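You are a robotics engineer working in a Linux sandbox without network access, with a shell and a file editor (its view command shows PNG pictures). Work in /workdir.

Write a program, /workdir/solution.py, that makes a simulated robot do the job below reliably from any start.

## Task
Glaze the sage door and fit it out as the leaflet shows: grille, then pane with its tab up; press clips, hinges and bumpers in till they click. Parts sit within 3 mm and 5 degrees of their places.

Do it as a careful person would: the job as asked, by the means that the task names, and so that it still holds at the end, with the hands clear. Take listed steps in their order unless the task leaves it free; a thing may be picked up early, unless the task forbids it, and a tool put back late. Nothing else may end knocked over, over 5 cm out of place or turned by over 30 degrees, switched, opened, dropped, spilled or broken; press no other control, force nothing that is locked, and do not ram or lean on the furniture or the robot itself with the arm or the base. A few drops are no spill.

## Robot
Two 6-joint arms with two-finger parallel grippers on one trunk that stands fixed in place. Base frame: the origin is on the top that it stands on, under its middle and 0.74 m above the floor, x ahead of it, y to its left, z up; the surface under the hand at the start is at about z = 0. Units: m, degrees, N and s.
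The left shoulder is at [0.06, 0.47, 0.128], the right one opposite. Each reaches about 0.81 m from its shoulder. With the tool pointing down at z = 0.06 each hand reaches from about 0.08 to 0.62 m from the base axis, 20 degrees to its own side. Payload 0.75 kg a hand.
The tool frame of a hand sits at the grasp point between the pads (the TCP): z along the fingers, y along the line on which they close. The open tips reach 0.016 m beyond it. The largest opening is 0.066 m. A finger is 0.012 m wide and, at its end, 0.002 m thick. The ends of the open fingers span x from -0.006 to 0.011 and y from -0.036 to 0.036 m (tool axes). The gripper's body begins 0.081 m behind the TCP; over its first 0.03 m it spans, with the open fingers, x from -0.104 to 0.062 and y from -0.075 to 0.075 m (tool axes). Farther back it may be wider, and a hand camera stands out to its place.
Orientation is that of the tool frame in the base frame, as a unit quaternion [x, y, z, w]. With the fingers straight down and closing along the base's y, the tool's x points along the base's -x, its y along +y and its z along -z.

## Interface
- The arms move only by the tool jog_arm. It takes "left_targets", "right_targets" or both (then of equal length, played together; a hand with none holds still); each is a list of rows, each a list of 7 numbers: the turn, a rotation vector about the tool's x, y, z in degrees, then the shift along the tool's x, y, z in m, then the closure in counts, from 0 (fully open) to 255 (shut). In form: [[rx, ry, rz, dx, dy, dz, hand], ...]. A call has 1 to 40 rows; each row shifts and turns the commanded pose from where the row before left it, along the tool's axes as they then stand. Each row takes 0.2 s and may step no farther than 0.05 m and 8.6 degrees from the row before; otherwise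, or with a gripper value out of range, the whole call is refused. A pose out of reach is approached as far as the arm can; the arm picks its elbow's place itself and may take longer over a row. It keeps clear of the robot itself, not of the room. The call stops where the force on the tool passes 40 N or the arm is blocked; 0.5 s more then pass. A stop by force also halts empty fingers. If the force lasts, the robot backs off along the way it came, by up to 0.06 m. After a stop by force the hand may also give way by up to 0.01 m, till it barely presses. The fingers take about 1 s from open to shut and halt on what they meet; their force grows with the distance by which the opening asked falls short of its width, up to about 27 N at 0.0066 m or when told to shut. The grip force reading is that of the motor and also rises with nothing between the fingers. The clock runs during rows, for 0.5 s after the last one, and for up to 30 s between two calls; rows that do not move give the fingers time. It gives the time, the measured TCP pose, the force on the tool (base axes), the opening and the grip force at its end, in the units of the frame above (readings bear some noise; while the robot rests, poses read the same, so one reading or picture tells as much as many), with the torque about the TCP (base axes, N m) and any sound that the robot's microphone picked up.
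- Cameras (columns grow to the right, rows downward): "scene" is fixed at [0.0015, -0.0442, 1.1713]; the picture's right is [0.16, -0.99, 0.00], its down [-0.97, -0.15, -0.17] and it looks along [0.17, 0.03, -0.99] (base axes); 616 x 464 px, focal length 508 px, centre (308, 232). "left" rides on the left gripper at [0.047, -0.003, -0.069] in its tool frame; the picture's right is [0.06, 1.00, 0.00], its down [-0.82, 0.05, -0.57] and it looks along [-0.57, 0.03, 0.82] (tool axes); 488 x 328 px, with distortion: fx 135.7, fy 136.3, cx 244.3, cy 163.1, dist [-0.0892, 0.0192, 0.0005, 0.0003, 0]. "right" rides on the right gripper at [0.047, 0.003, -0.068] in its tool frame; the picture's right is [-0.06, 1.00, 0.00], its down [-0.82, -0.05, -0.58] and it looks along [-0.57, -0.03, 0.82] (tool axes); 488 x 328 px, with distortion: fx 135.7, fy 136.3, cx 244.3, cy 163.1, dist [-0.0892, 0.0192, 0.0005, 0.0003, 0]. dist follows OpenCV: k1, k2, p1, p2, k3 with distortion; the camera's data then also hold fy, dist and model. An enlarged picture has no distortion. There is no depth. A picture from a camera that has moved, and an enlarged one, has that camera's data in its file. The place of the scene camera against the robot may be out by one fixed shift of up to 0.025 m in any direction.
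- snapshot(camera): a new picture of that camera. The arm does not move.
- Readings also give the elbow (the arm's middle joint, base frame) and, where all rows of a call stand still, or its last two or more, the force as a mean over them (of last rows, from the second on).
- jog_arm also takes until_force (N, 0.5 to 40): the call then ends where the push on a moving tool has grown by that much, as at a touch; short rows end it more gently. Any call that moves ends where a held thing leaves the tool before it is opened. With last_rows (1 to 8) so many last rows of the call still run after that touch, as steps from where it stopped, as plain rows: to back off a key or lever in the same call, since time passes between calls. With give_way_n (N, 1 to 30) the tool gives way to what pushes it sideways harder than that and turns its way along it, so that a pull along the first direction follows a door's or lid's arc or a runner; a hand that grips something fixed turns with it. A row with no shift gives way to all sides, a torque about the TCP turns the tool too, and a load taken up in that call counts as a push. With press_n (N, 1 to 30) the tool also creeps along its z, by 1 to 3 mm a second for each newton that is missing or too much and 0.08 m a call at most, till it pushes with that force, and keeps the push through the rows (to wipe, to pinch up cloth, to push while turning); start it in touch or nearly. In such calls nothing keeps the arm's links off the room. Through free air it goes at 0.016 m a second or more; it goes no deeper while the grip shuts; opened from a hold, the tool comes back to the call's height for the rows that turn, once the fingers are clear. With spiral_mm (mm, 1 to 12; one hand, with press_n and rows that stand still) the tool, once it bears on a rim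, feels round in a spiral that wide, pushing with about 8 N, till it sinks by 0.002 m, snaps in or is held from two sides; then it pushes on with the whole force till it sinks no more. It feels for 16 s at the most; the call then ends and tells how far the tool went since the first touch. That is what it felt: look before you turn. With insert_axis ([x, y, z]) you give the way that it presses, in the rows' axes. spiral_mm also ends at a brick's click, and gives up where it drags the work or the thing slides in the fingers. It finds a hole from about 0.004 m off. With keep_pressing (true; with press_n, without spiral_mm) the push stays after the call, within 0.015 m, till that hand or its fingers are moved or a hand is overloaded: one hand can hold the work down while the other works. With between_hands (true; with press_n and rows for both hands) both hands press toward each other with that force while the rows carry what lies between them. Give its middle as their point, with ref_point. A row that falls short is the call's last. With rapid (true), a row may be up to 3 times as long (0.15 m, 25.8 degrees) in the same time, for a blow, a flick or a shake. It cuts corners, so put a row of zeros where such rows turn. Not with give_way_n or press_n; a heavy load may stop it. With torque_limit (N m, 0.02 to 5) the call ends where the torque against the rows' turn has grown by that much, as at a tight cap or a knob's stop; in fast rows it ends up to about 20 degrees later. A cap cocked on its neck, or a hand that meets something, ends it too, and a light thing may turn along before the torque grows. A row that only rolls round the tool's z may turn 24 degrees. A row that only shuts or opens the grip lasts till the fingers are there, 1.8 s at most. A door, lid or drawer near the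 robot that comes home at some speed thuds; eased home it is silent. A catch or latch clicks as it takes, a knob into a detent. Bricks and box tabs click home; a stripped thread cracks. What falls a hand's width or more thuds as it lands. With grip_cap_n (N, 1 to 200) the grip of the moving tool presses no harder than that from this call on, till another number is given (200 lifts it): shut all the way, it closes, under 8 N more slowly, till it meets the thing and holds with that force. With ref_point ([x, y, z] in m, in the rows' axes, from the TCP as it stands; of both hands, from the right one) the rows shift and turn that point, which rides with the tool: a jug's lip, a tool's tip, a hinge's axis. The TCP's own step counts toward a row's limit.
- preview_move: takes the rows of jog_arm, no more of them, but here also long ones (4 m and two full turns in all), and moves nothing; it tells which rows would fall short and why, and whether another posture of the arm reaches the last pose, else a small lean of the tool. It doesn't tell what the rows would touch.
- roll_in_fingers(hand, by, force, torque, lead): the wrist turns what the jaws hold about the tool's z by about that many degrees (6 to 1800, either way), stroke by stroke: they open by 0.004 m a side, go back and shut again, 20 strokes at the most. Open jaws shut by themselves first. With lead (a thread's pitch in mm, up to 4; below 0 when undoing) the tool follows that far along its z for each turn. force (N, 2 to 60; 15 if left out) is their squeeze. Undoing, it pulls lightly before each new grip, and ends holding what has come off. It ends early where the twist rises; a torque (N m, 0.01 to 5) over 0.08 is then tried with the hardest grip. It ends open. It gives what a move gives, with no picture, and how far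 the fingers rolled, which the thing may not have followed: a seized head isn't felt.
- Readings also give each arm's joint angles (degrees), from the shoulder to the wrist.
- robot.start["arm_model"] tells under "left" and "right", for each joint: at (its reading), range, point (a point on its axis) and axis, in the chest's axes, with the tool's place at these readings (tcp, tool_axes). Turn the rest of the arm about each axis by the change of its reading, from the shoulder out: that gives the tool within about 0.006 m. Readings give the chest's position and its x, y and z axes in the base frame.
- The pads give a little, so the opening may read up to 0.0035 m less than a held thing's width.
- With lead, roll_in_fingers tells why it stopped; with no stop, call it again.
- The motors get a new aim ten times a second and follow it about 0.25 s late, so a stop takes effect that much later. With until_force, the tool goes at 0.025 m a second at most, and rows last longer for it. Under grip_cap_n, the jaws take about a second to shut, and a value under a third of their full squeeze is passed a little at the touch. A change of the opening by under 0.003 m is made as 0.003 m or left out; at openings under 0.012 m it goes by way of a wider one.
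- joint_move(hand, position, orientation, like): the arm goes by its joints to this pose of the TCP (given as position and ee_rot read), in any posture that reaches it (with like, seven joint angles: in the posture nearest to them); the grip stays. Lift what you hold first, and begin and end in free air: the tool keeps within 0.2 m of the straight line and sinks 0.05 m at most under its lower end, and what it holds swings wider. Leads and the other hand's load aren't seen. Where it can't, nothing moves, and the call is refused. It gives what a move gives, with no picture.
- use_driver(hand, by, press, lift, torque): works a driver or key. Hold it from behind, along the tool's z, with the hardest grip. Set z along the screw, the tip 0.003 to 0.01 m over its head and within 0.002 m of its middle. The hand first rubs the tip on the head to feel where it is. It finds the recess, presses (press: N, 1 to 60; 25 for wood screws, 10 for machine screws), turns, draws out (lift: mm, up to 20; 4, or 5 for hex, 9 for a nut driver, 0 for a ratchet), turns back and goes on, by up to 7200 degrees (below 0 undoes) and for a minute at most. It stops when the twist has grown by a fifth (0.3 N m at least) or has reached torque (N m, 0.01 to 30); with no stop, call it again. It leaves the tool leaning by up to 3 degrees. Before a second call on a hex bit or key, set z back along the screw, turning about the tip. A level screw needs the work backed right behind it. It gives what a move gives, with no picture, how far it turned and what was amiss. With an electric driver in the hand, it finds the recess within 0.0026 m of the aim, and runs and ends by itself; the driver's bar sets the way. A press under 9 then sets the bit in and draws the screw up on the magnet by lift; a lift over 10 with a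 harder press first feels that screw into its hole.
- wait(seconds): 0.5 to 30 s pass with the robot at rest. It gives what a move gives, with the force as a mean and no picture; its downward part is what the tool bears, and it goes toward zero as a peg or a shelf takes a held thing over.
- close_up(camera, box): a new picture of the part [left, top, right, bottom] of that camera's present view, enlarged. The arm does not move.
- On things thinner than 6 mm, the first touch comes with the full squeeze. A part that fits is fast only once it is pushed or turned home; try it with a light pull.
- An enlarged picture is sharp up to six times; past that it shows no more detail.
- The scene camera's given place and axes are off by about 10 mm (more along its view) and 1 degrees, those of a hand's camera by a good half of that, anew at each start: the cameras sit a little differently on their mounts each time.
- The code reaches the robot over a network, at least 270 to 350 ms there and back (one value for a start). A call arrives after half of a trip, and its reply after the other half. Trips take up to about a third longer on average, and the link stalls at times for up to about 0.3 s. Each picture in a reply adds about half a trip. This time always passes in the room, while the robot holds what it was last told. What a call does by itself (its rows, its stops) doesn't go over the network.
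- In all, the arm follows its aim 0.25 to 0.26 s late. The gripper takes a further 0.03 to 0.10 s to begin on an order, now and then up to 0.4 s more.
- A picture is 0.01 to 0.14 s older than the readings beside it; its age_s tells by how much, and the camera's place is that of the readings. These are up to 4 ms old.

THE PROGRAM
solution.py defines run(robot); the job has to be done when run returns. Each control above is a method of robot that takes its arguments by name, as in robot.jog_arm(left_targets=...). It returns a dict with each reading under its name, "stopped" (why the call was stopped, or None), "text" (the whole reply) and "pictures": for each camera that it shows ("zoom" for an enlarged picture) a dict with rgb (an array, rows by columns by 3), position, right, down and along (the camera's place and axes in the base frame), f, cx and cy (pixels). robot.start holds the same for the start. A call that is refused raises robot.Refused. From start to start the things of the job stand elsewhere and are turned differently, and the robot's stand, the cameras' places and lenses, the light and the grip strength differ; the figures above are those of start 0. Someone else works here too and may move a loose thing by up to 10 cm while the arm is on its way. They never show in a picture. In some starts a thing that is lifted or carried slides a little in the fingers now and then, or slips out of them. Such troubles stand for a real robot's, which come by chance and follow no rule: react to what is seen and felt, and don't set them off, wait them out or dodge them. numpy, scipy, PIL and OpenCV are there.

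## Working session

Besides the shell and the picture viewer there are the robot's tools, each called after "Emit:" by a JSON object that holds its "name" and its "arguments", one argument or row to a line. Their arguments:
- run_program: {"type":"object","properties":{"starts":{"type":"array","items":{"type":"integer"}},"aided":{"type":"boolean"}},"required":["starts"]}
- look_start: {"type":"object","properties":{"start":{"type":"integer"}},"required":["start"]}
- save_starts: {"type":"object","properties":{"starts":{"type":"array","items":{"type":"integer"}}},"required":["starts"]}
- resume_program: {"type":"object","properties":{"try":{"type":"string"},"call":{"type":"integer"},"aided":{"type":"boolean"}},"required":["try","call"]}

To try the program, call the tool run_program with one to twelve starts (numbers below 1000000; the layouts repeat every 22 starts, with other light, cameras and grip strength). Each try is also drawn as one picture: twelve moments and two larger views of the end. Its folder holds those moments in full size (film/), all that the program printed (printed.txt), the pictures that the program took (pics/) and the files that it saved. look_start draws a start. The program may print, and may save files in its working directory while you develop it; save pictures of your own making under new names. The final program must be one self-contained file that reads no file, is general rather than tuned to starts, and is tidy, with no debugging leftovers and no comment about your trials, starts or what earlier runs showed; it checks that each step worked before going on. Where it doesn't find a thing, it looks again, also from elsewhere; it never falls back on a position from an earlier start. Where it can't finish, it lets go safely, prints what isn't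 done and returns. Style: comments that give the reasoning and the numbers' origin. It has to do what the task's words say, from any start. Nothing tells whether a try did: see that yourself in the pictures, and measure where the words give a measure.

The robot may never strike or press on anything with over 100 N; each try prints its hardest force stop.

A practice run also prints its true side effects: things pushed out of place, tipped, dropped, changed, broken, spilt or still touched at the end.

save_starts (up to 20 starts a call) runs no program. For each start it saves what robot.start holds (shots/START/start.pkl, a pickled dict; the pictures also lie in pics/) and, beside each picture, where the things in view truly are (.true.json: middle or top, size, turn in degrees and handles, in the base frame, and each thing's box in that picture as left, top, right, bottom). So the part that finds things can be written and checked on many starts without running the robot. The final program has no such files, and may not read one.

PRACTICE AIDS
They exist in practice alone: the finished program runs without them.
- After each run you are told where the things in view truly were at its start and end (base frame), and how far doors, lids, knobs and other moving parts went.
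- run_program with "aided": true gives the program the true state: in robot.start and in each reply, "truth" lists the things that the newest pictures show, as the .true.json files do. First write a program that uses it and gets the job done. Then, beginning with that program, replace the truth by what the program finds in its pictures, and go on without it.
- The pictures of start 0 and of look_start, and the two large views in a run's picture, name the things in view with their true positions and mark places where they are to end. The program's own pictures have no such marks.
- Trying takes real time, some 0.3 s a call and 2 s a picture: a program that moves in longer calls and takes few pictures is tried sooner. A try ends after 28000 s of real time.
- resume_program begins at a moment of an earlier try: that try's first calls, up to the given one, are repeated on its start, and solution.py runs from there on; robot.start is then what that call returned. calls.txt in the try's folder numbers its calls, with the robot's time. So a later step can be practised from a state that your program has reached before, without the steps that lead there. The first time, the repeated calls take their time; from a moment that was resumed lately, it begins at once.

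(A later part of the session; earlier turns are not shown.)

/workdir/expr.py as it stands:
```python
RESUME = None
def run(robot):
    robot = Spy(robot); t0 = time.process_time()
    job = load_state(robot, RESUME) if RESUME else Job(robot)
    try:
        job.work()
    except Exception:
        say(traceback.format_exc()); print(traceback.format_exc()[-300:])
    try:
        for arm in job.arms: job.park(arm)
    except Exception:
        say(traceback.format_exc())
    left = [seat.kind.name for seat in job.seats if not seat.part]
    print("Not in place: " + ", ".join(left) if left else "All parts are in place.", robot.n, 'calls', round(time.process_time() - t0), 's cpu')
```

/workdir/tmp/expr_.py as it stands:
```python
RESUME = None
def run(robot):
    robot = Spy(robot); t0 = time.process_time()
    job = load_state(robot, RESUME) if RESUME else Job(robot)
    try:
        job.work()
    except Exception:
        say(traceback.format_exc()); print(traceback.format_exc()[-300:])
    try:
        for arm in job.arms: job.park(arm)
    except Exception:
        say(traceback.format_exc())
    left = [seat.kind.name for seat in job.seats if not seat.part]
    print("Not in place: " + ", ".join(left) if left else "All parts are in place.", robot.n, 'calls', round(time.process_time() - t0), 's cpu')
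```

Emit:
{"name": "run_program", "arguments": {
  "starts": [78,79,80,81,82,83,84,85,86,87,88,92],
  "aided": true
}}

```text
start 78: the program ran to its end; ended at 21 s after 16 calls; force stops 0; side effects: none; picture: runs/033_start78/film.png
truly, at the start (base frame, m): glazing grille middle [0.327, 0.308, 0.025], turned -1.0 degrees; acrylic pane middle [0.331, 0.484, 0.036], turned -1.0 degrees; glazing clip middle [0.361, -0.283, 0.018], turned 2.0 degrees; glazing clip middle [0.273, -0.24, 0.009], turned 54.0 degrees; glazing clip middle [0.221, -0.272, 0.018], turned 174.0 degrees; glazing clip middle [0.11, -0.211, 0.009], turned -5.0 degrees; press-in hinge middle [0.465, -0.287, 0.02], turned -107.0 degrees; press-in hinge middle [0.4, -0.506, 0.017], turned -170.0 degrees; stem bumper middle [0.224, -0.397, 0.015], turned 149.0 degrees; stem bumper middle [0.289, -0.451, 0.015], turned -65.0 degrees; sage door middle [0.285, -0.005, 0.04], turned -90.0 degrees; leaflet middle [0.574, 0.084, 0.133], turned -86.0 degrees; fittings board middle [0.331, -0.365, 0.014], turned -99.0 degrees; glazing rest middle [0.329, 0.396, 0.011], turned -91.0 degrees
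truly, at the end (base frame, m): glazing grille middle [0.327, 0.308, 0.025], turned -1.0 degrees; acrylic pane middle [0.331, 0.484, 0.036], turned -1.0 degrees; glazing clip middle [0.361, -0.283, 0.018], turned 2.0 degrees; glazing clip middle [0.273, -0.24, 0.009], turned 54.0 degrees; glazing clip middle [0.221, -0.272, 0.018], turned 174.0 degrees; glazing clip middle [0.11, -0.211, 0.009], turned -5.0 degrees; press-in hinge middle [0.465, -0.287, 0.02], turned -107.0 degrees; press-in hinge middle [0.4, -0.506, 0.017], turned -170.0 degrees; stem bumper middle [0.224, -0.397, 0.015], turned 149.0 degrees; stem bumper middle [0.289, -0.451, 0.015], turned -65.0 degrees; fittings board middle [0.331, -0.365, 0.014], turned -99.0 degrees; glazing rest middle [0.329, 0.396, 0.011], turned -91.0 degrees; sage door middle [0.285, -0.005, 0.04], turned -90.0 degrees; leaflet middle [0.574, 0.084, 0.133], turned -86.0 degrees
n find_door
    self.look_from(arm, np.array([0.3, y, DOOR_TOP]), 0.2, yaw)
    ~~~~~~~~~~~~~~^^^^^^^^^^^^^^^^^^^^^^^^^^^^^^^^^^^^^^^^^^^^^
  File "solution.py", line 1159, in look_from
    raise OutOfReach(f"the {arm.side} arm can't look there")
<run_path>.OutOfReach: the left arm can't look there

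Not in place: grille, pane, clip, clip, clip, clip, hinge, hinge, bumper, bumper 16 calls 1 s cpu

start 79: the program ran to its end; ended at 2106 s after 825 calls; force stops 0; side effects: gd bumper1 is still touched; picture: runs/033_start79/film.png
truly, at the start (base frame, m): glazing grille middle [0.362, 0.356, 0.025], turned -3.0 degrees; acrylic pane middle [0.373, 0.532, 0.036], turned -3.0 degrees; glazing clip middle [0.152, -0.261, 0.009], turned 143.0 degrees; glazing clip middle [0.137, -0.078, 0.009], turned 180.0 degrees; glazing clip middle [0.154, -0.196, 0.009], turned 47.0 degrees; glazing clip middle [0.493, -0.333, 0.009], turned 87.0 degrees; press-in hinge middle [0.423, -0.252, 0.027], turned 61.0 degrees; press-in hinge middle [0.318, -0.387, 0.023], turned 46.0 degrees; stem bumper middle [0.107, -0.017, 0.006], turned -37.0 degrees; stem bumper middle [0.266, -0.231, 0.007], turned 44.0 degrees; sage door middle [0.335, 0.045, 0.04], turned -90.0 degrees; fittings board middle [0.345, -0.341, 0.014], turned -70.0 degrees; leaflet middle [0.633, 0.038, 0.133], turned -92.0 degrees
truly, at the end (base frame, m): glazing grille middle [0.334, 0.044, 0.041], turned 90.0 degrees; acrylic pane middle [0.335, 0.045, 0.06], turned 90.0 degrees; glazing clip middle [0.334, -0.08, 0.05], turned 114.0 degrees; glazing clip middle [0.255, 0.044, 0.05], turned 133.0 degrees; glazing clip middle [0.414, 0.044, 0.05], turned -106.0 degrees; glazing clip middle [0.334, 0.169, 0.05], turned 117.0 degrees; press-in hinge middle [0.455, -0.056, 0.057], turned -90.0 degrees; press-in hinge middle [0.455, 0.144, 0.057], turned -90.0 degrees; stem bumper middle [0.273, 0.334, 0.231], turned 88.0 degrees; stem bumper middle [0.257, -0.221, 0.006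], turned 27.0 degrees; fittings board middle [0.345, -0.342, 0.014], turned -70.0 degrees; glazing rest middle [0.367, 0.444, 0.011], turned -93.0 degrees; sage door middle [0.334, 0.044, 0.04], turned -90.0 degrees
Trying again, as the bumper isn't in the fingers as it was.
Trying again, as the bumper isn't in the fingers as it was.
Trying again, as the bumper isn't where it was.
Trying again, as the bumper isn't where it was.
Trying again, as the bumper isn't where it was.
Trying again, as the bumper isn't where it was.
Trying again, as the bumper isn't where it was.
Trying again, as the fingers closed to 0 mm on the bumper.
Trying again, as the bumper doesn't go into its place.
Trying again, as the bumper doesn't go into its place.
Trying again, as the bumper isn't in the fingers as it was.
Trying again, as the bumper isn't in the fingers as it was.
Trying again, as the right arm stopped in row 35 (right hand): the held thing left the tool.
 self.robot.jog_arm(**{f"{self.side}_targets": rows[first:first + 40]}, **options)
  File "solution.py", line 2042, in call
    if r.get('time', 0) > s.cap: s.cap += 300; raise TimeoutError('dev cap')
                                               ^^^^^^^^^^^^^^^^^^^^^^^^^^^^^
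TimeoutError: dev cap

Not in place: bumper, bumper 825 calls 322 s cpu

start 80: the program ran to its end; ended at 1751 s after 758 calls; force stops 0; side effects: none; picture: runs/033_start80/film.png
truly, at the start (base frame, m): glazing grille middle [0.392, 0.359, 0.025], turned 5.0 degrees; acrylic pane middle [0.378, 0.534, 0.036], turned 5.0 degrees; glazing clip middle [0.239, -0.19, 0.009], turned 54.0 degrees; glazing clip middle [0.451, -0.198, 0.012], turned -161.0 degrees; glazing clip middle [0.364, -0.403, 0.018], turned -58.0 degrees; glazing clip middle [0.353, -0.321, 0.018], turned 125.0 degrees; press-in hinge middle [0.159, -0.069, 0.014], turned 6.0 degrees; press-in hinge middle [0.049, -0.313, 0.014], turned -100.0 degrees; stem bumper middle [0.077, -0.157, 0.006], turned 152.0 degrees; stem bumper middle [0.389, -0.325, 0.015], turned 71.0 degrees; sage door middle [0.335, 0.045, 0.04], turned -90.0 degrees; fittings board middle [0.345, -0.315, 0.014], turned -97.0 degrees; leaflet middle [0.642, -0.058, 0.133], turned -82.0 degrees
truly, at the end (base frame, m): glazing grille middle [0.334, 0.047, 0.041], turned 90.0 degrees; acrylic pane middle [0.335, 0.045, 0.06], turned 90.0 degrees; glazing clip middle [0.334, 0.17, 0.05], turned 14.0 degrees; glazing clip middle [0.255, 0.046, 0.05], turned 2.0 degrees; glazing clip middle [0.335, -0.079, 0.05], turned -59.0 degrees; glazing clip middle [0.414, 0.046, 0.05], turned 16.0 degrees; press-in hinge middle [0.455, 0.146, 0.057], turned -90.0 degrees; press-in hinge middle [0.456, -0.054, 0.057], turned -90.0 degrees; stem bumper middle [0.232, -0.102, 0.051], turned 73.0 degrees; stem bumper middle [0.231, 0.194, 0.051], turned -83.0 degrees; glazing rest middle [0.385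, 0.447, 0.011], turned -85.0 degrees; fittings board middle [0.348, -0.315, 0.014], turned -98.0 degrees
Trying again, as the bumper isn't in the fingers as it was.
Trying again, as the bumper doesn't go into its place.
Trying again, as the bumper isn't in the fingers as it was.
Trying again, as the bumper isn't in the fingers as it was.
Trying again, as the bumper isn't in the fingers as it was.
Trying again, as the right arm stopped in row 10 (right hand): the held thing left the tool.
All parts are in place. 758 calls 204 s cpu

start 81: the program ran to its end; ended at 1617 s after 658 calls; force stops 0; side effects: none; picture: runs/033_start81/film.png
truly, at the start (base frame, m): glazing grille middle [0.367, 0.416, 0.025], turned 2.0 degrees; acrylic pane middle [0.363, 0.592, 0.036], turned 2.0 degrees; glazing clip middle [0.336, -0.339, 0.018], turned -63.0 degrees; glazing clip middle [0.122, -0.123, 0.009], turned 53.0 degrees; glazing clip middle [0.142, 0.065, 0.009], turned -174.0 degrees; glazing clip middle [0.206, -0.404, 0.009], turned -71.0 degrees; press-in hinge middle [0.434, -0.406, 0.016], turned 146.0 degrees; press-in hinge middle [0.115, -0.23, 0.014], turned -35.0 degrees; stem bumper middle [0.108, -0.011, 0.006], turned -102.0 degrees; stem bumper middle [0.356, -0.202, 0.015], turned 134.0 degrees; sage door middle [0.335, 0.095, 0.04], turned -90.0 degrees; fittings board middle [0.391, -0.27, 0.014], turned -96.0 degrees; leaflet middle [0.609, 0.079, 0.133], turned -93.0 degrees
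truly, at the end (base frame, m): glazing grille middle [0.336, 0.095, 0.041], turned 90.0 degrees; acrylic pane middle [0.336, 0.096, 0.06], turned 90.0 degrees; glazing clip middle [0.415, 0.096, 0.05], turned -168.0 degrees; glazing clip middle [0.335, 0.22, 0.05], turned -62.0 degrees; glazing clip middle [0.256, 0.096, 0.05], turned 99.0 degrees; glazing clip middle [0.335, -0.029, 0.05], turned 124.0 degrees; press-in hinge middle [0.456, 0.196, 0.057], turned -90.0 degrees; press-in hinge middle [0.456, -0.004, 0.057], turned -90.0 degrees; stem bumper middle [0.232, -0.052, 0.051], turned -49.0 degrees; stem bumper middle [0.232, 0.244, 0.051], turned 16.0 degrees; glazing rest middle [0.365, 0.504, 0.011], turned -88.0 degrees; fittings board middle [0.391, -0.27, 0.014], turned -96.0 degrees; sage door middle [0.335, 0.096, 0.04], turned -90.0 degrees
Trying again, as the clip doesn't go into its place.
Trying again, as the clip isn't in the fingers as it was.
All parts are in place. 658 calls 301 s cpu

start 82: the program ran to its end; ended at 1462 s after 610 calls; force stops 0; side effects: none; picture: runs/033_start82/film.png
truly, at the start (base frame, m): glazing grille middle [0.431, 0.416, 0.025], turned 7.0 degrees; acrylic pane middle [0.408, 0.59, 0.036], turned 7.0 degrees; glazing clip middle [0.138, 0.009, 0.009], turned 99.0 degrees; glazing clip middle [0.362, -0.146, 0.009], turned -3.0 degrees; glazing clip middle [0.139, 0.048, 0.009], turned -94.0 degrees; glazing clip middle [0.439, -0.123, 0.009], turned 74.0 degrees; press-in hinge middle [0.194, -0.267, 0.015], turned 128.0 degrees; press-in hinge middle [0.481, -0.299, 0.023], turned 168.0 degrees; stem bumper middle [0.423, -0.349, 0.015], turned -157.0 degrees; stem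 bumper middle [0.319, 0.046, 0.018], turned -29.0 degrees; sage door middle [0.335, 0.095, 0.04], turned -90.0 degrees; fittings board middle [0.354, -0.262, 0.014], turned -80.0 degrees; leaflet middle [0.653, 0.089, 0.133], turned -90.0 degrees
truly, at the end (base frame, m): glazing grille middle [0.336, 0.095, 0.041], turned 90.0 degrees; acrylic pane middle [0.336, 0.095, 0.06], turned 90.0 degrees; glazing clip middle [0.336, -0.029, 0.05], turned 130.0 degrees; glazing clip middle [0.415, 0.096, 0.05], turned -111.0 degrees; glazing clip middle [0.335, 0.22, 0.05], turned -123.0 degrees; glazing clip middle [0.256, 0.095, 0.05], turned -140.0 degrees; press-in hinge middle [0.457, -0.004, 0.057], turned -90.0 degrees; press-in hinge middle [0.456, 0.196, 0.057], turned -90.0 degrees; stem bumper middle [0.233, -0.053, 0.051], turned -79.0 degrees; stem bumper middle [0.232, 0.243, 0.051], turned 57.0 degrees; glazing rest middle [0.42, 0.503, 0.011], turned -83.0 degrees; fittings board middle [0.354, -0.263, 0.014], turned -80.0 degrees; sage door middle [0.336, 0.095, 0.04], turned -90.0 degrees
Trying again, as something keeps the fingers from the clip.
Trying again, as something keeps the fingers from the clip.
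Trying again, as something keeps the fingers from the clip.
Trying again, as something keeps the fingers from the clip.
All parts are in place. 610 calls 217 s cpu

start 83: the program ran to its end; ended at 1708 s after 671 calls; force stops 0; side effects: none; picture: runs/033_start83/film.png
truly, at the start (base frame, m): glazing grille middle [0.309, 0.411, 0.025], turned 5.0 degrees; acrylic pane middle [0.295, 0.586, 0.036], turned 5.0 degrees; glazing clip middle [0.137, 0.132, 0.009], turned 97.0 degrees; glazing clip middle [0.404, -0.165, 0.018], turned -130.0 degrees; glazing clip middle [0.212, -0.363, 0.009], turned 179.0 degrees; glazing clip middle [0.388, -0.26, 0.018], turned -160.0 degrees; press-in hinge middle [0.148, -0.25, 0.014], turned 108.0 degrees; press-in hinge middle [0.52, -0.293, 0.022], turned 54.0 degrees; stem bumper middle [0.152, -0.022, 0.006], turned -92.0 degrees; stem bumper middle [0.104, -0.171, 0.006], turned 124.0 degrees; sage door middle [0.335, 0.095, 0.04], turned -90.0 degrees; fittings board middle [0.391, -0.236, 0.014], turned -91.0 degrees; leaflet middle [0.634, 0.12, 0.133], turned -85.0 degrees
truly, at the end (base frame, m): glazing grille middle [0.335, 0.094, 0.041], turned 90.0 degrees; acrylic pane middle [0.336, 0.094, 0.06], turned 90.0 degrees; glazing clip middle [0.256, 0.094, 0.05], turned -120.0 degrees; glazing clip middle [0.335, 0.219, 0.05], turned -62.0 degrees; glazing clip middle [0.335, -0.03, 0.05], turned 0.0 degrees; glazing clip middle [0.415, 0.094, 0.05], turned 66.0 degrees; press-in hinge middle [0.456, 0.194, 0.057], turned -90.0 degrees; press-in hinge middle [0.456, -0.006, 0.057], turned -90.0 degrees; stem bumper middle [0.232, -0.054, 0.051], turned -52.0 degrees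; stem bumper middle [0.232, 0.242, 0.051], turned 6.0 degrees; glazing rest middle [0.302, 0.499, 0.011], turned -85.0 degrees; fittings board middle [0.391, -0.236, 0.014], turned -91.0 degrees; sage door middle [0.335, 0.094, 0.04], turned -90.0 degrees
Trying again, as the clip isn't in the fingers as it was.
Trying again, as something keeps the fingers from the clip.
Trying again, as the fingers closed to 0 mm on the bumper.
All parts are in place. 671 calls 292 s cpu

start 84: the program ran to its end; ended at 1870 s after 782 calls; force stops 0; side effects: none; picture: runs/033_start84/film.png
truly, at the start (base frame, m): glazing grille middle [0.401, 0.476, 0.025], turned -8.0 degrees; acrylic pane middle [0.425, 0.65, 0.036], turned -8.0 degrees; glazing clip middle [0.296, -0.299, 0.018], turned 178.0 degrees; glazing clip middle [0.293, -0.26, 0.018], turned 172.0 degrees; glazing clip middle [0.465, -0.094, 0.009], turned 142.0 degrees; glazing clip middle [0.304, -0.347, 0.009], turned 43.0 degrees; press-in hinge middle [0.276, -0.103, 0.023], turned 86.0 degrees; press-in hinge middle [0.38, -0.223, 0.023], turned -174.0 degrees; stem bumper middle [0.071, 0.05, 0.006], turned 162.0 degrees; stem bumper middle [0.3, -0.195, 0.015], turned -103.0 degrees; sage door middle [0.335, 0.145, 0.04], turned -90.0 degrees; fittings board middle [0.31, -0.195, 0.014], turned -89.0 degrees; leaflet middle [0.648, 0.107, 0.133], turned -88.0 degrees
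truly, at the end (base frame, m): glazing grille middle [0.336, 0.145, 0.041], turned 90.0 degrees; acrylic pane middle [0.336, 0.146, 0.06], turned -90.0 degrees; glazing clip middle [0.335, 0.27, 0.05], turned 88.0 degrees; glazing clip middle [0.415, 0.146, 0.05], turned -22.0 degrees; glazing clip middle [0.256, 0.145, 0.05], turned 164.0 degrees; glazing clip middle [0.335, 0.021, 0.05], turned -106.0 degrees; press-in hinge middle [0.456, 0.046, 0.057], turned -90.0 degrees; press-in hinge middle [0.456, 0.246, 0.057], turned -90.0 degrees; stem bumper middle [0.232, -0.003, 0.051], turned 62.0 degrees; stem bumper middle [0.232, 0.293, 0.051], turned 62.0 degrees; glazing rest middle [0.413, 0.563, 0.011], turned -98.0 degrees; fittings board middle [0.31, -0.195, 0.014], turned -89.0 degrees; sage door middle [0.335, 0.146, 0.04], turned -90.0 degrees
Trying again, as the clip doesn't go into its place.
Trying again, as the hinge doesn't go into its place.
All parts are in place. 782 calls 247 s cpu

start 85: the program ran to its end; ended at 1331 s after 597 calls; force stops 0; side effects: none; picture: runs/033_start85/film.png
truly, at the start (base frame, m): glazing grille middle [0.309, 0.349, 0.025], turned -4.0 degrees; acrylic pane middle [0.32, 0.525, 0.036], turned -4.0 degrees; glazing clip middle [0.107, -0.218, 0.009], turned 46.0 degrees; glazing clip middle [0.419, -0.352, 0.009], turned 102.0 degrees; glazing clip middle [0.183, -0.21, 0.017], turned 148.0 degrees; glazing clip middle [0.104, -0.157, 0.009], turned 166.0 degrees; press-in hinge middle [0.271, -0.474, 0.014], turned 131.0 degrees; press-in hinge middle [0.388, -0.188, 0.016], turned 93.0 degrees; stem bumper middle [0.094, 0.128, 0.006], turned 113.0 degrees; stem bumper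 middle [0.22, -0.043, 0.018], turned -164.0 degrees; sage door middle [0.285, 0.045, 0.04], turned -90.0 degrees; fittings board middle [0.265, -0.29, 0.014], turned -90.0 degrees; leaflet middle [0.596, -0.064, 0.133], turned -89.0 degrees; glazing rest middle [0.315, 0.437, 0.011], turned -94.0 degrees
truly, at the end (base frame, m): glazing grille middle [0.285, 0.044, 0.041], turned 90.0 degrees; acrylic pane middle [0.285, 0.044, 0.06], turned 90.0 degrees; glazing clip middle [0.285, -0.08, 0.05], turned 45.0 degrees; glazing clip middle [0.364, 0.045, 0.05], turned -4.0 degrees; glazing clip middle [0.284, 0.169, 0.05], turned -125.0 degrees; glazing clip middle [0.205, 0.044, 0.05], turned 166.0 degrees; press-in hinge middle [0.406, -0.055, 0.057], turned -90.0 degrees; press-in hinge middle [0.405, 0.145, 0.057], turned -90.0 degrees; stem bumper middle [0.182, -0.104, 0.051], turned 28.0 degrees; stem bumper middle [0.181, 0.192, 0.051], turned 19.0 degrees; glazing rest middle [0.315, 0.437, 0.011], turned -94.0 degrees; fittings board middle [0.265, -0.29, 0.014], turned -90.0 degrees
Trying again, as the clip isn't in the fingers as it was.
Trying again, as the bumper isn't in the fingers as it was.
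All parts are in place. 597 calls 142 s cpu

start 86: the program ran to its end; ended at 1247 s after 527 calls; force stops 0; side effects: none; picture: runs/033_start86/film.png
truly, at the start (base frame, m): glazing grille middle [0.364, 0.23, 0.025], turned -4.0 degrees; acrylic pane middle [0.376, 0.406, 0.036], turned -4.0 degrees; glazing clip middle [0.469, -0.417, 0.009], turned -41.0 degrees; glazing clip middle [0.423, -0.316, 0.009], turned -5.0 degrees; glazing clip middle [0.151, -0.583, 0.009], turned 84.0 degrees; glazing clip middle [0.455, -0.469, 0.009], turned 0.0 degrees; press-in hinge middle [0.052, -0.171, 0.014], turned 97.0 degrees; press-in hinge middle [0.3, -0.467, 0.023], turned 144.0 degrees; stem bumper middle [0.228, -0.592, 0.006], turned 79.0 degrees; glazing rest middle [0.37, 0.318, 0.011], turned -94.0 degrees; fittings board middle [0.315, -0.44, 0.014], turned -90.0 degrees; sage door middle [0.335, -0.105, 0.04], turned -90.0 degrees
truly, at the end (base frame, m): glazing grille middle [0.334, -0.103, 0.041], turned 90.0 degrees; acrylic pane middle [0.335, -0.104, 0.06], turned 90.0 degrees; glazing clip middle [0.414, -0.104, 0.05], turned -41.0 degrees; glazing clip middle [0.255, -0.104, 0.05], turned -108.0 degrees; glazing clip middle [0.335, -0.229, 0.05], turned 132.0 degrees; glazing clip middle [0.335, 0.02, 0.05], turned -105.0 degrees; press-in hinge middle [0.456, -0.204, 0.057], turned -89.0 degrees; press-in hinge middle [0.456, -0.004, 0.057], turned -90.0 degrees; stem bumper middle [0.232, -0.252, 0.051], turned -86.0 degrees; fittings board middle [0.315, -0.44, 0.014], turned -90.0 degrees; glazing rest middle [0.37, 0.318, 0.011], turned -94.0 degrees; sage door middle [0.335, -0.104, 0.04], turned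 -90.0 degrees
All parts are in place. 527 calls 162 s cpu

start 87: the program ran to its end; ended at 1418 s after 557 calls; force stops 0; side effects: none; picture: runs/033_start87/film.png
truly, at the start (base frame, m): glazing grille middle [0.342, 0.421, 0.025], turned 6.0 degrees; acrylic pane middle [0.322, 0.596, 0.036], turned 6.0 degrees; glazing clip middle [0.405, -0.258, 0.018], turned 47.0 degrees; glazing clip middle [0.132, -0.086, 0.009], turned 87.0 degrees; glazing clip middle [0.138, -0.135, 0.009], turned -141.0 degrees; glazing clip middle [0.172, -0.329, 0.009], turned 74.0 degrees; press-in hinge middle [0.379, -0.117, 0.015], turned 89.0 degrees; press-in hinge middle [0.287, -0.37, 0.014], turned 106.0 degrees; stem bumper middle [0.169, -0.168, 0.008], turned 178.0 degrees; stem bumper middle [0.229, -0.284, 0.015], turned -109.0 degrees; sage door middle [0.335, 0.095, 0.04], turned -90.0 degrees; fittings board middle [0.315, -0.24, 0.014], turned -90.0 degrees; leaflet middle [0.619, -0.035, 0.133], turned -95.0 degrees
truly, at the end (base frame, m): glazing grille middle [0.334, 0.094, 0.041], turned 90.0 degrees; acrylic pane middle [0.333, 0.095, 0.06], turned 90.0 degrees; glazing clip middle [0.414, 0.094, 0.05], turned -132.0 degrees; glazing clip middle [0.255, 0.095, 0.05], turned -132.0 degrees; glazing clip middle [0.335, 0.219, 0.05], turned 7.0 degrees; glazing clip middle [0.334, -0.03, 0.05], turned -93.0 degrees; press-in hinge middle [0.456, 0.194, 0.057], turned -90.0 degrees; press-in hinge middle [0.455, -0.006, 0.057], turned -90.0 degrees; stem bumper middle [0.23, -0.053, 0.051], turned 108.0 degrees; stem bumper middle [0.232, 0.243, 0.051], turned -65.0 degrees; glazing rest middle [0.332, 0.508, 0.011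], turned -84.0 degrees; fittings board middle [0.316, -0.239, 0.014], turned -90.0 degrees; sage door middle [0.334, 0.095, 0.04], turned -90.0 degrees
Trying again, as something keeps the fingers from the bumper.
Trying again, as something keeps the fingers from the bumper.
All parts are in place. 557 calls 206 s cpu

start 88: the program ran to its end; ended at 1280 s after 573 calls; force stops 0; side effects: none; picture: runs/033_start88/film.png
truly, at the start (base frame, m): glazing grille middle [0.427, 0.325, 0.025], turned -13.0 degrees; acrylic pane middle [0.468, 0.496, 0.036], turned -13.0 degrees; glazing clip middle [0.407, -0.212, 0.009], turned -149.0 degrees; glazing clip middle [0.359, -0.326, 0.018], turned 125.0 degrees; glazing clip middle [0.144, -0.337, 0.009], turned -29.0 degrees; glazing clip middle [0.276, -0.511, 0.009], turned -132.0 degrees; press-in hinge middle [0.118, -0.236, 0.014], turned -55.0 degrees; press-in hinge middle [0.293, -0.413, 0.023], turned -46.0 degrees; stem bumper middle [0.178, -0.077, 0.006], turned 175.0 degrees; stem bumper middle [0.254, -0.235, 0.015], turned 175.0 degrees; sage door middle [0.335, -0.005, 0.04], turned -90.0 degrees; fittings board middle [0.322, -0.334, 0.014], turned -90.0 degrees; leaflet middle [0.635, -0.132, 0.133], turned -83.0 degrees; glazing rest middle [0.448, 0.41, 0.011], turned -103.0 degrees
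truly, at the end (base frame, m): glazing grille middle [0.335, -0.005, 0.041], turned 90.0 degrees; acrylic pane middle [0.334, -0.004, 0.06], turned 90.0 degrees; glazing clip middle [0.334, 0.12, 0.05], turned -167.0 degrees; glazing clip middle [0.414, -0.005, 0.05], turned -28.0 degrees; glazing clip middle [0.255, -0.005, 0.05], turned -82.0 degrees; glazing clip middle [0.334, -0.129, 0.05], turned -116.0 degrees; press-in hinge middle [0.455, -0.104, 0.057], turned -90.0 degrees; press-in hinge middle [0.455, 0.095, 0.057], turned -90.0 degrees; stem bumper middle [0.231, -0.153, 0.051], turned -136.0 degrees; stem bumper middle [0.231, 0.143, 0.051], turned 43.0 degrees; glazing rest middle [0.448, 0.41, 0.011], turned -103.0 degrees; fittings board middle [0.322, -0.334, 0.014], turned -90.0 degrees
Trying again, as the grille didn't come up with the hand.
Trying again, as the grille didn't come up with the hand.
Trying again, as the left arm stopped in row 17 (left hand): the held thing left the tool.
Trying again, as the right arm stopped in row 6 (right hand): the held thing left the tool.
All parts are in place. 573 calls 150 s cpu

start 92: the program ran to its end; ended at 1192 s after 500 calls; force stops 0; side effects: none; picture: runs/033_start92/film.png
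truly, at the start (base frame, m): glazing grille middle [0.32, 0.485, 0.025], turned -1.0 degrees; acrylic pane middle [0.323, 0.661, 0.036], turned -1.0 degrees; glazing clip middle [0.078, -0.057, 0.009], turned -137.0 degrees; glazing clip middle [0.084, -0.123, 0.009], turned 169.0 degrees; glazing clip middle [0.091, -0.228, 0.009], turned -116.0 degrees; glazing clip middle [0.18, -0.198, 0.018], turned 108.0 degrees; press-in hinge middle [0.217, -0.409, 0.014], turned 134.0 degrees; press-in hinge middle [0.466, -0.143, 0.014], turned 6.0 degrees; sage door middle [0.285, 0.145, 0.04], turned -90.0 degrees; fittings board middle [0.265, -0.19, 0.014], turned -90.0 degrees; leaflet middle [0.581, 0.189, 0.133], turned -93.0 degrees
truly, at the end (base frame, m): glazing grille middle [0.286, 0.145, 0.041], turned 90.0 degrees; acrylic pane middle [0.285, 0.145, 0.06], turned 90.0 degrees; glazing clip middle [0.286, 0.27, 0.05], turned -137.0 degrees; glazing clip middle [0.206, 0.145, 0.05], turned 140.0 degrees; glazing clip middle [0.286, 0.021, 0.05], turned 154.0 degrees; glazing clip middle [0.365, 0.145, 0.05], turned 4.0 degrees; press-in hinge middle [0.407, 0.045, 0.057], turned -90.0 degrees; press-in hinge middle [0.407, 0.245, 0.057], turned -90.0 degrees; stem bumper middle [0.183, -0.003, 0.051], turned 18.0 degrees; glazing rest middle [0.322, 0.573, 0.011], turned -91.0 degrees; fittings board middle [0.265, -0.19, 0.014], turned -90.0 degrees; sage door middle [0.286, 0.145, 0.04], turned -90.0 degrees; leaflet middle [0.581, 0.189, 0.133], turned -93.0 degrees
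All parts are in place. 500 calls 140 s cpu
```

```bash
cd /workdir && wc -l src/* && ls runs | tail -30
```

```text
   118 src/a_geometry.py
   141 src/b_fit.py
   106 src/c_door.py
    98 src/ca_shapes.py
   160 src/cb_find.py
    55 src/d_room.py
   353 src/e_arm.py
    76 src/f_calibration.py
   125 src/g_cell.py
   127 src/h_parts.py
   158 src/i_stock.py
   132 src/j_plan.py
   234 src/k_hands.py
   141 src/l_job.py
  2024 total
029_start22
030_start22
031_start47
031_start50
031_start52
031_start58
032_start66
032_start67
032_start68
032_start69
032_start70
032_start71
032_start72
032_start73
032_start74
032_start75
032_start76
032_start77
033_start78
033_start79
033_start80
033_start81
033_start82
033_start83
033_start84
033_start85
033_start86
033_start87
033_start88
033_start92
```

```bash
cd /workdir && cat lg.sh mk.sh build.py && cat runs/033_start78/log.txt | head -60
```

```text
#!/bin/sh
# lg.sh run-prefix [from-call] [to-call]: the log without the chatter
cat /workdir/runs/$1*/log.txt | grep -v "sits?\|    lower\|^door\|^saved\|unturned" | sed 's/  */ /g; s/np.float64//g' | cut -c1-${W:-170}
#!/bin/sh
# mk.sh [state.pkl]: development build, optionally resuming from a saved state
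cd /workdir
if [ -n "$1" ]; then sed "s#^RESUME = None#RESUME = '/workdir/$1'#" expr.py > tmp/expr_.py; else cp expr.py tmp/expr_.py; fi
python3 build.py dev.py tmp/expr_.py
import sys,glob
parts=sorted(glob.glob('src/*.py'))
s=''.join(open(p).read() for p in parts)
clean=''.join(l for l in s.splitlines(True) if not l.rstrip().endswith('#dev'))
open('lib.py','w').write(clean)
if len(sys.argv)>1:
    for extra in sys.argv[1:]: s+='\n\n'+open(extra).read()
else: s=clean
open('solution.py','w').write(s)
compile(s,'solution.py','exec')
Traceback (most recent call last):
  File "solution.py", line 2085, in run
    job.work()
    ~~~~~~~~^^
  File "solution.py", line 2001, in work
    self.set_up()   #dev
    ~~~~~~~~~~~^^
  File "solution.py", line 1229, in set_up
    self.find_door()
    ~~~~~~~~~~~~~~^^
  File "solution.py", line 1173, in find_door
    self.look_from(arm, np.array([0.3, y, DOOR_TOP]), 0.2, yaw)
    ~~~~~~~~~~~~~~^^^^^^^^^^^^^^^^^^^^^^^^^^^^^^^^^^^^^^^^^^^^^
  File "solution.py", line 1159, in look_from
    raise OutOfReach(f"the {arm.side} arm can't look there")
<run_path>.OutOfReach: the left arm can't look there
```

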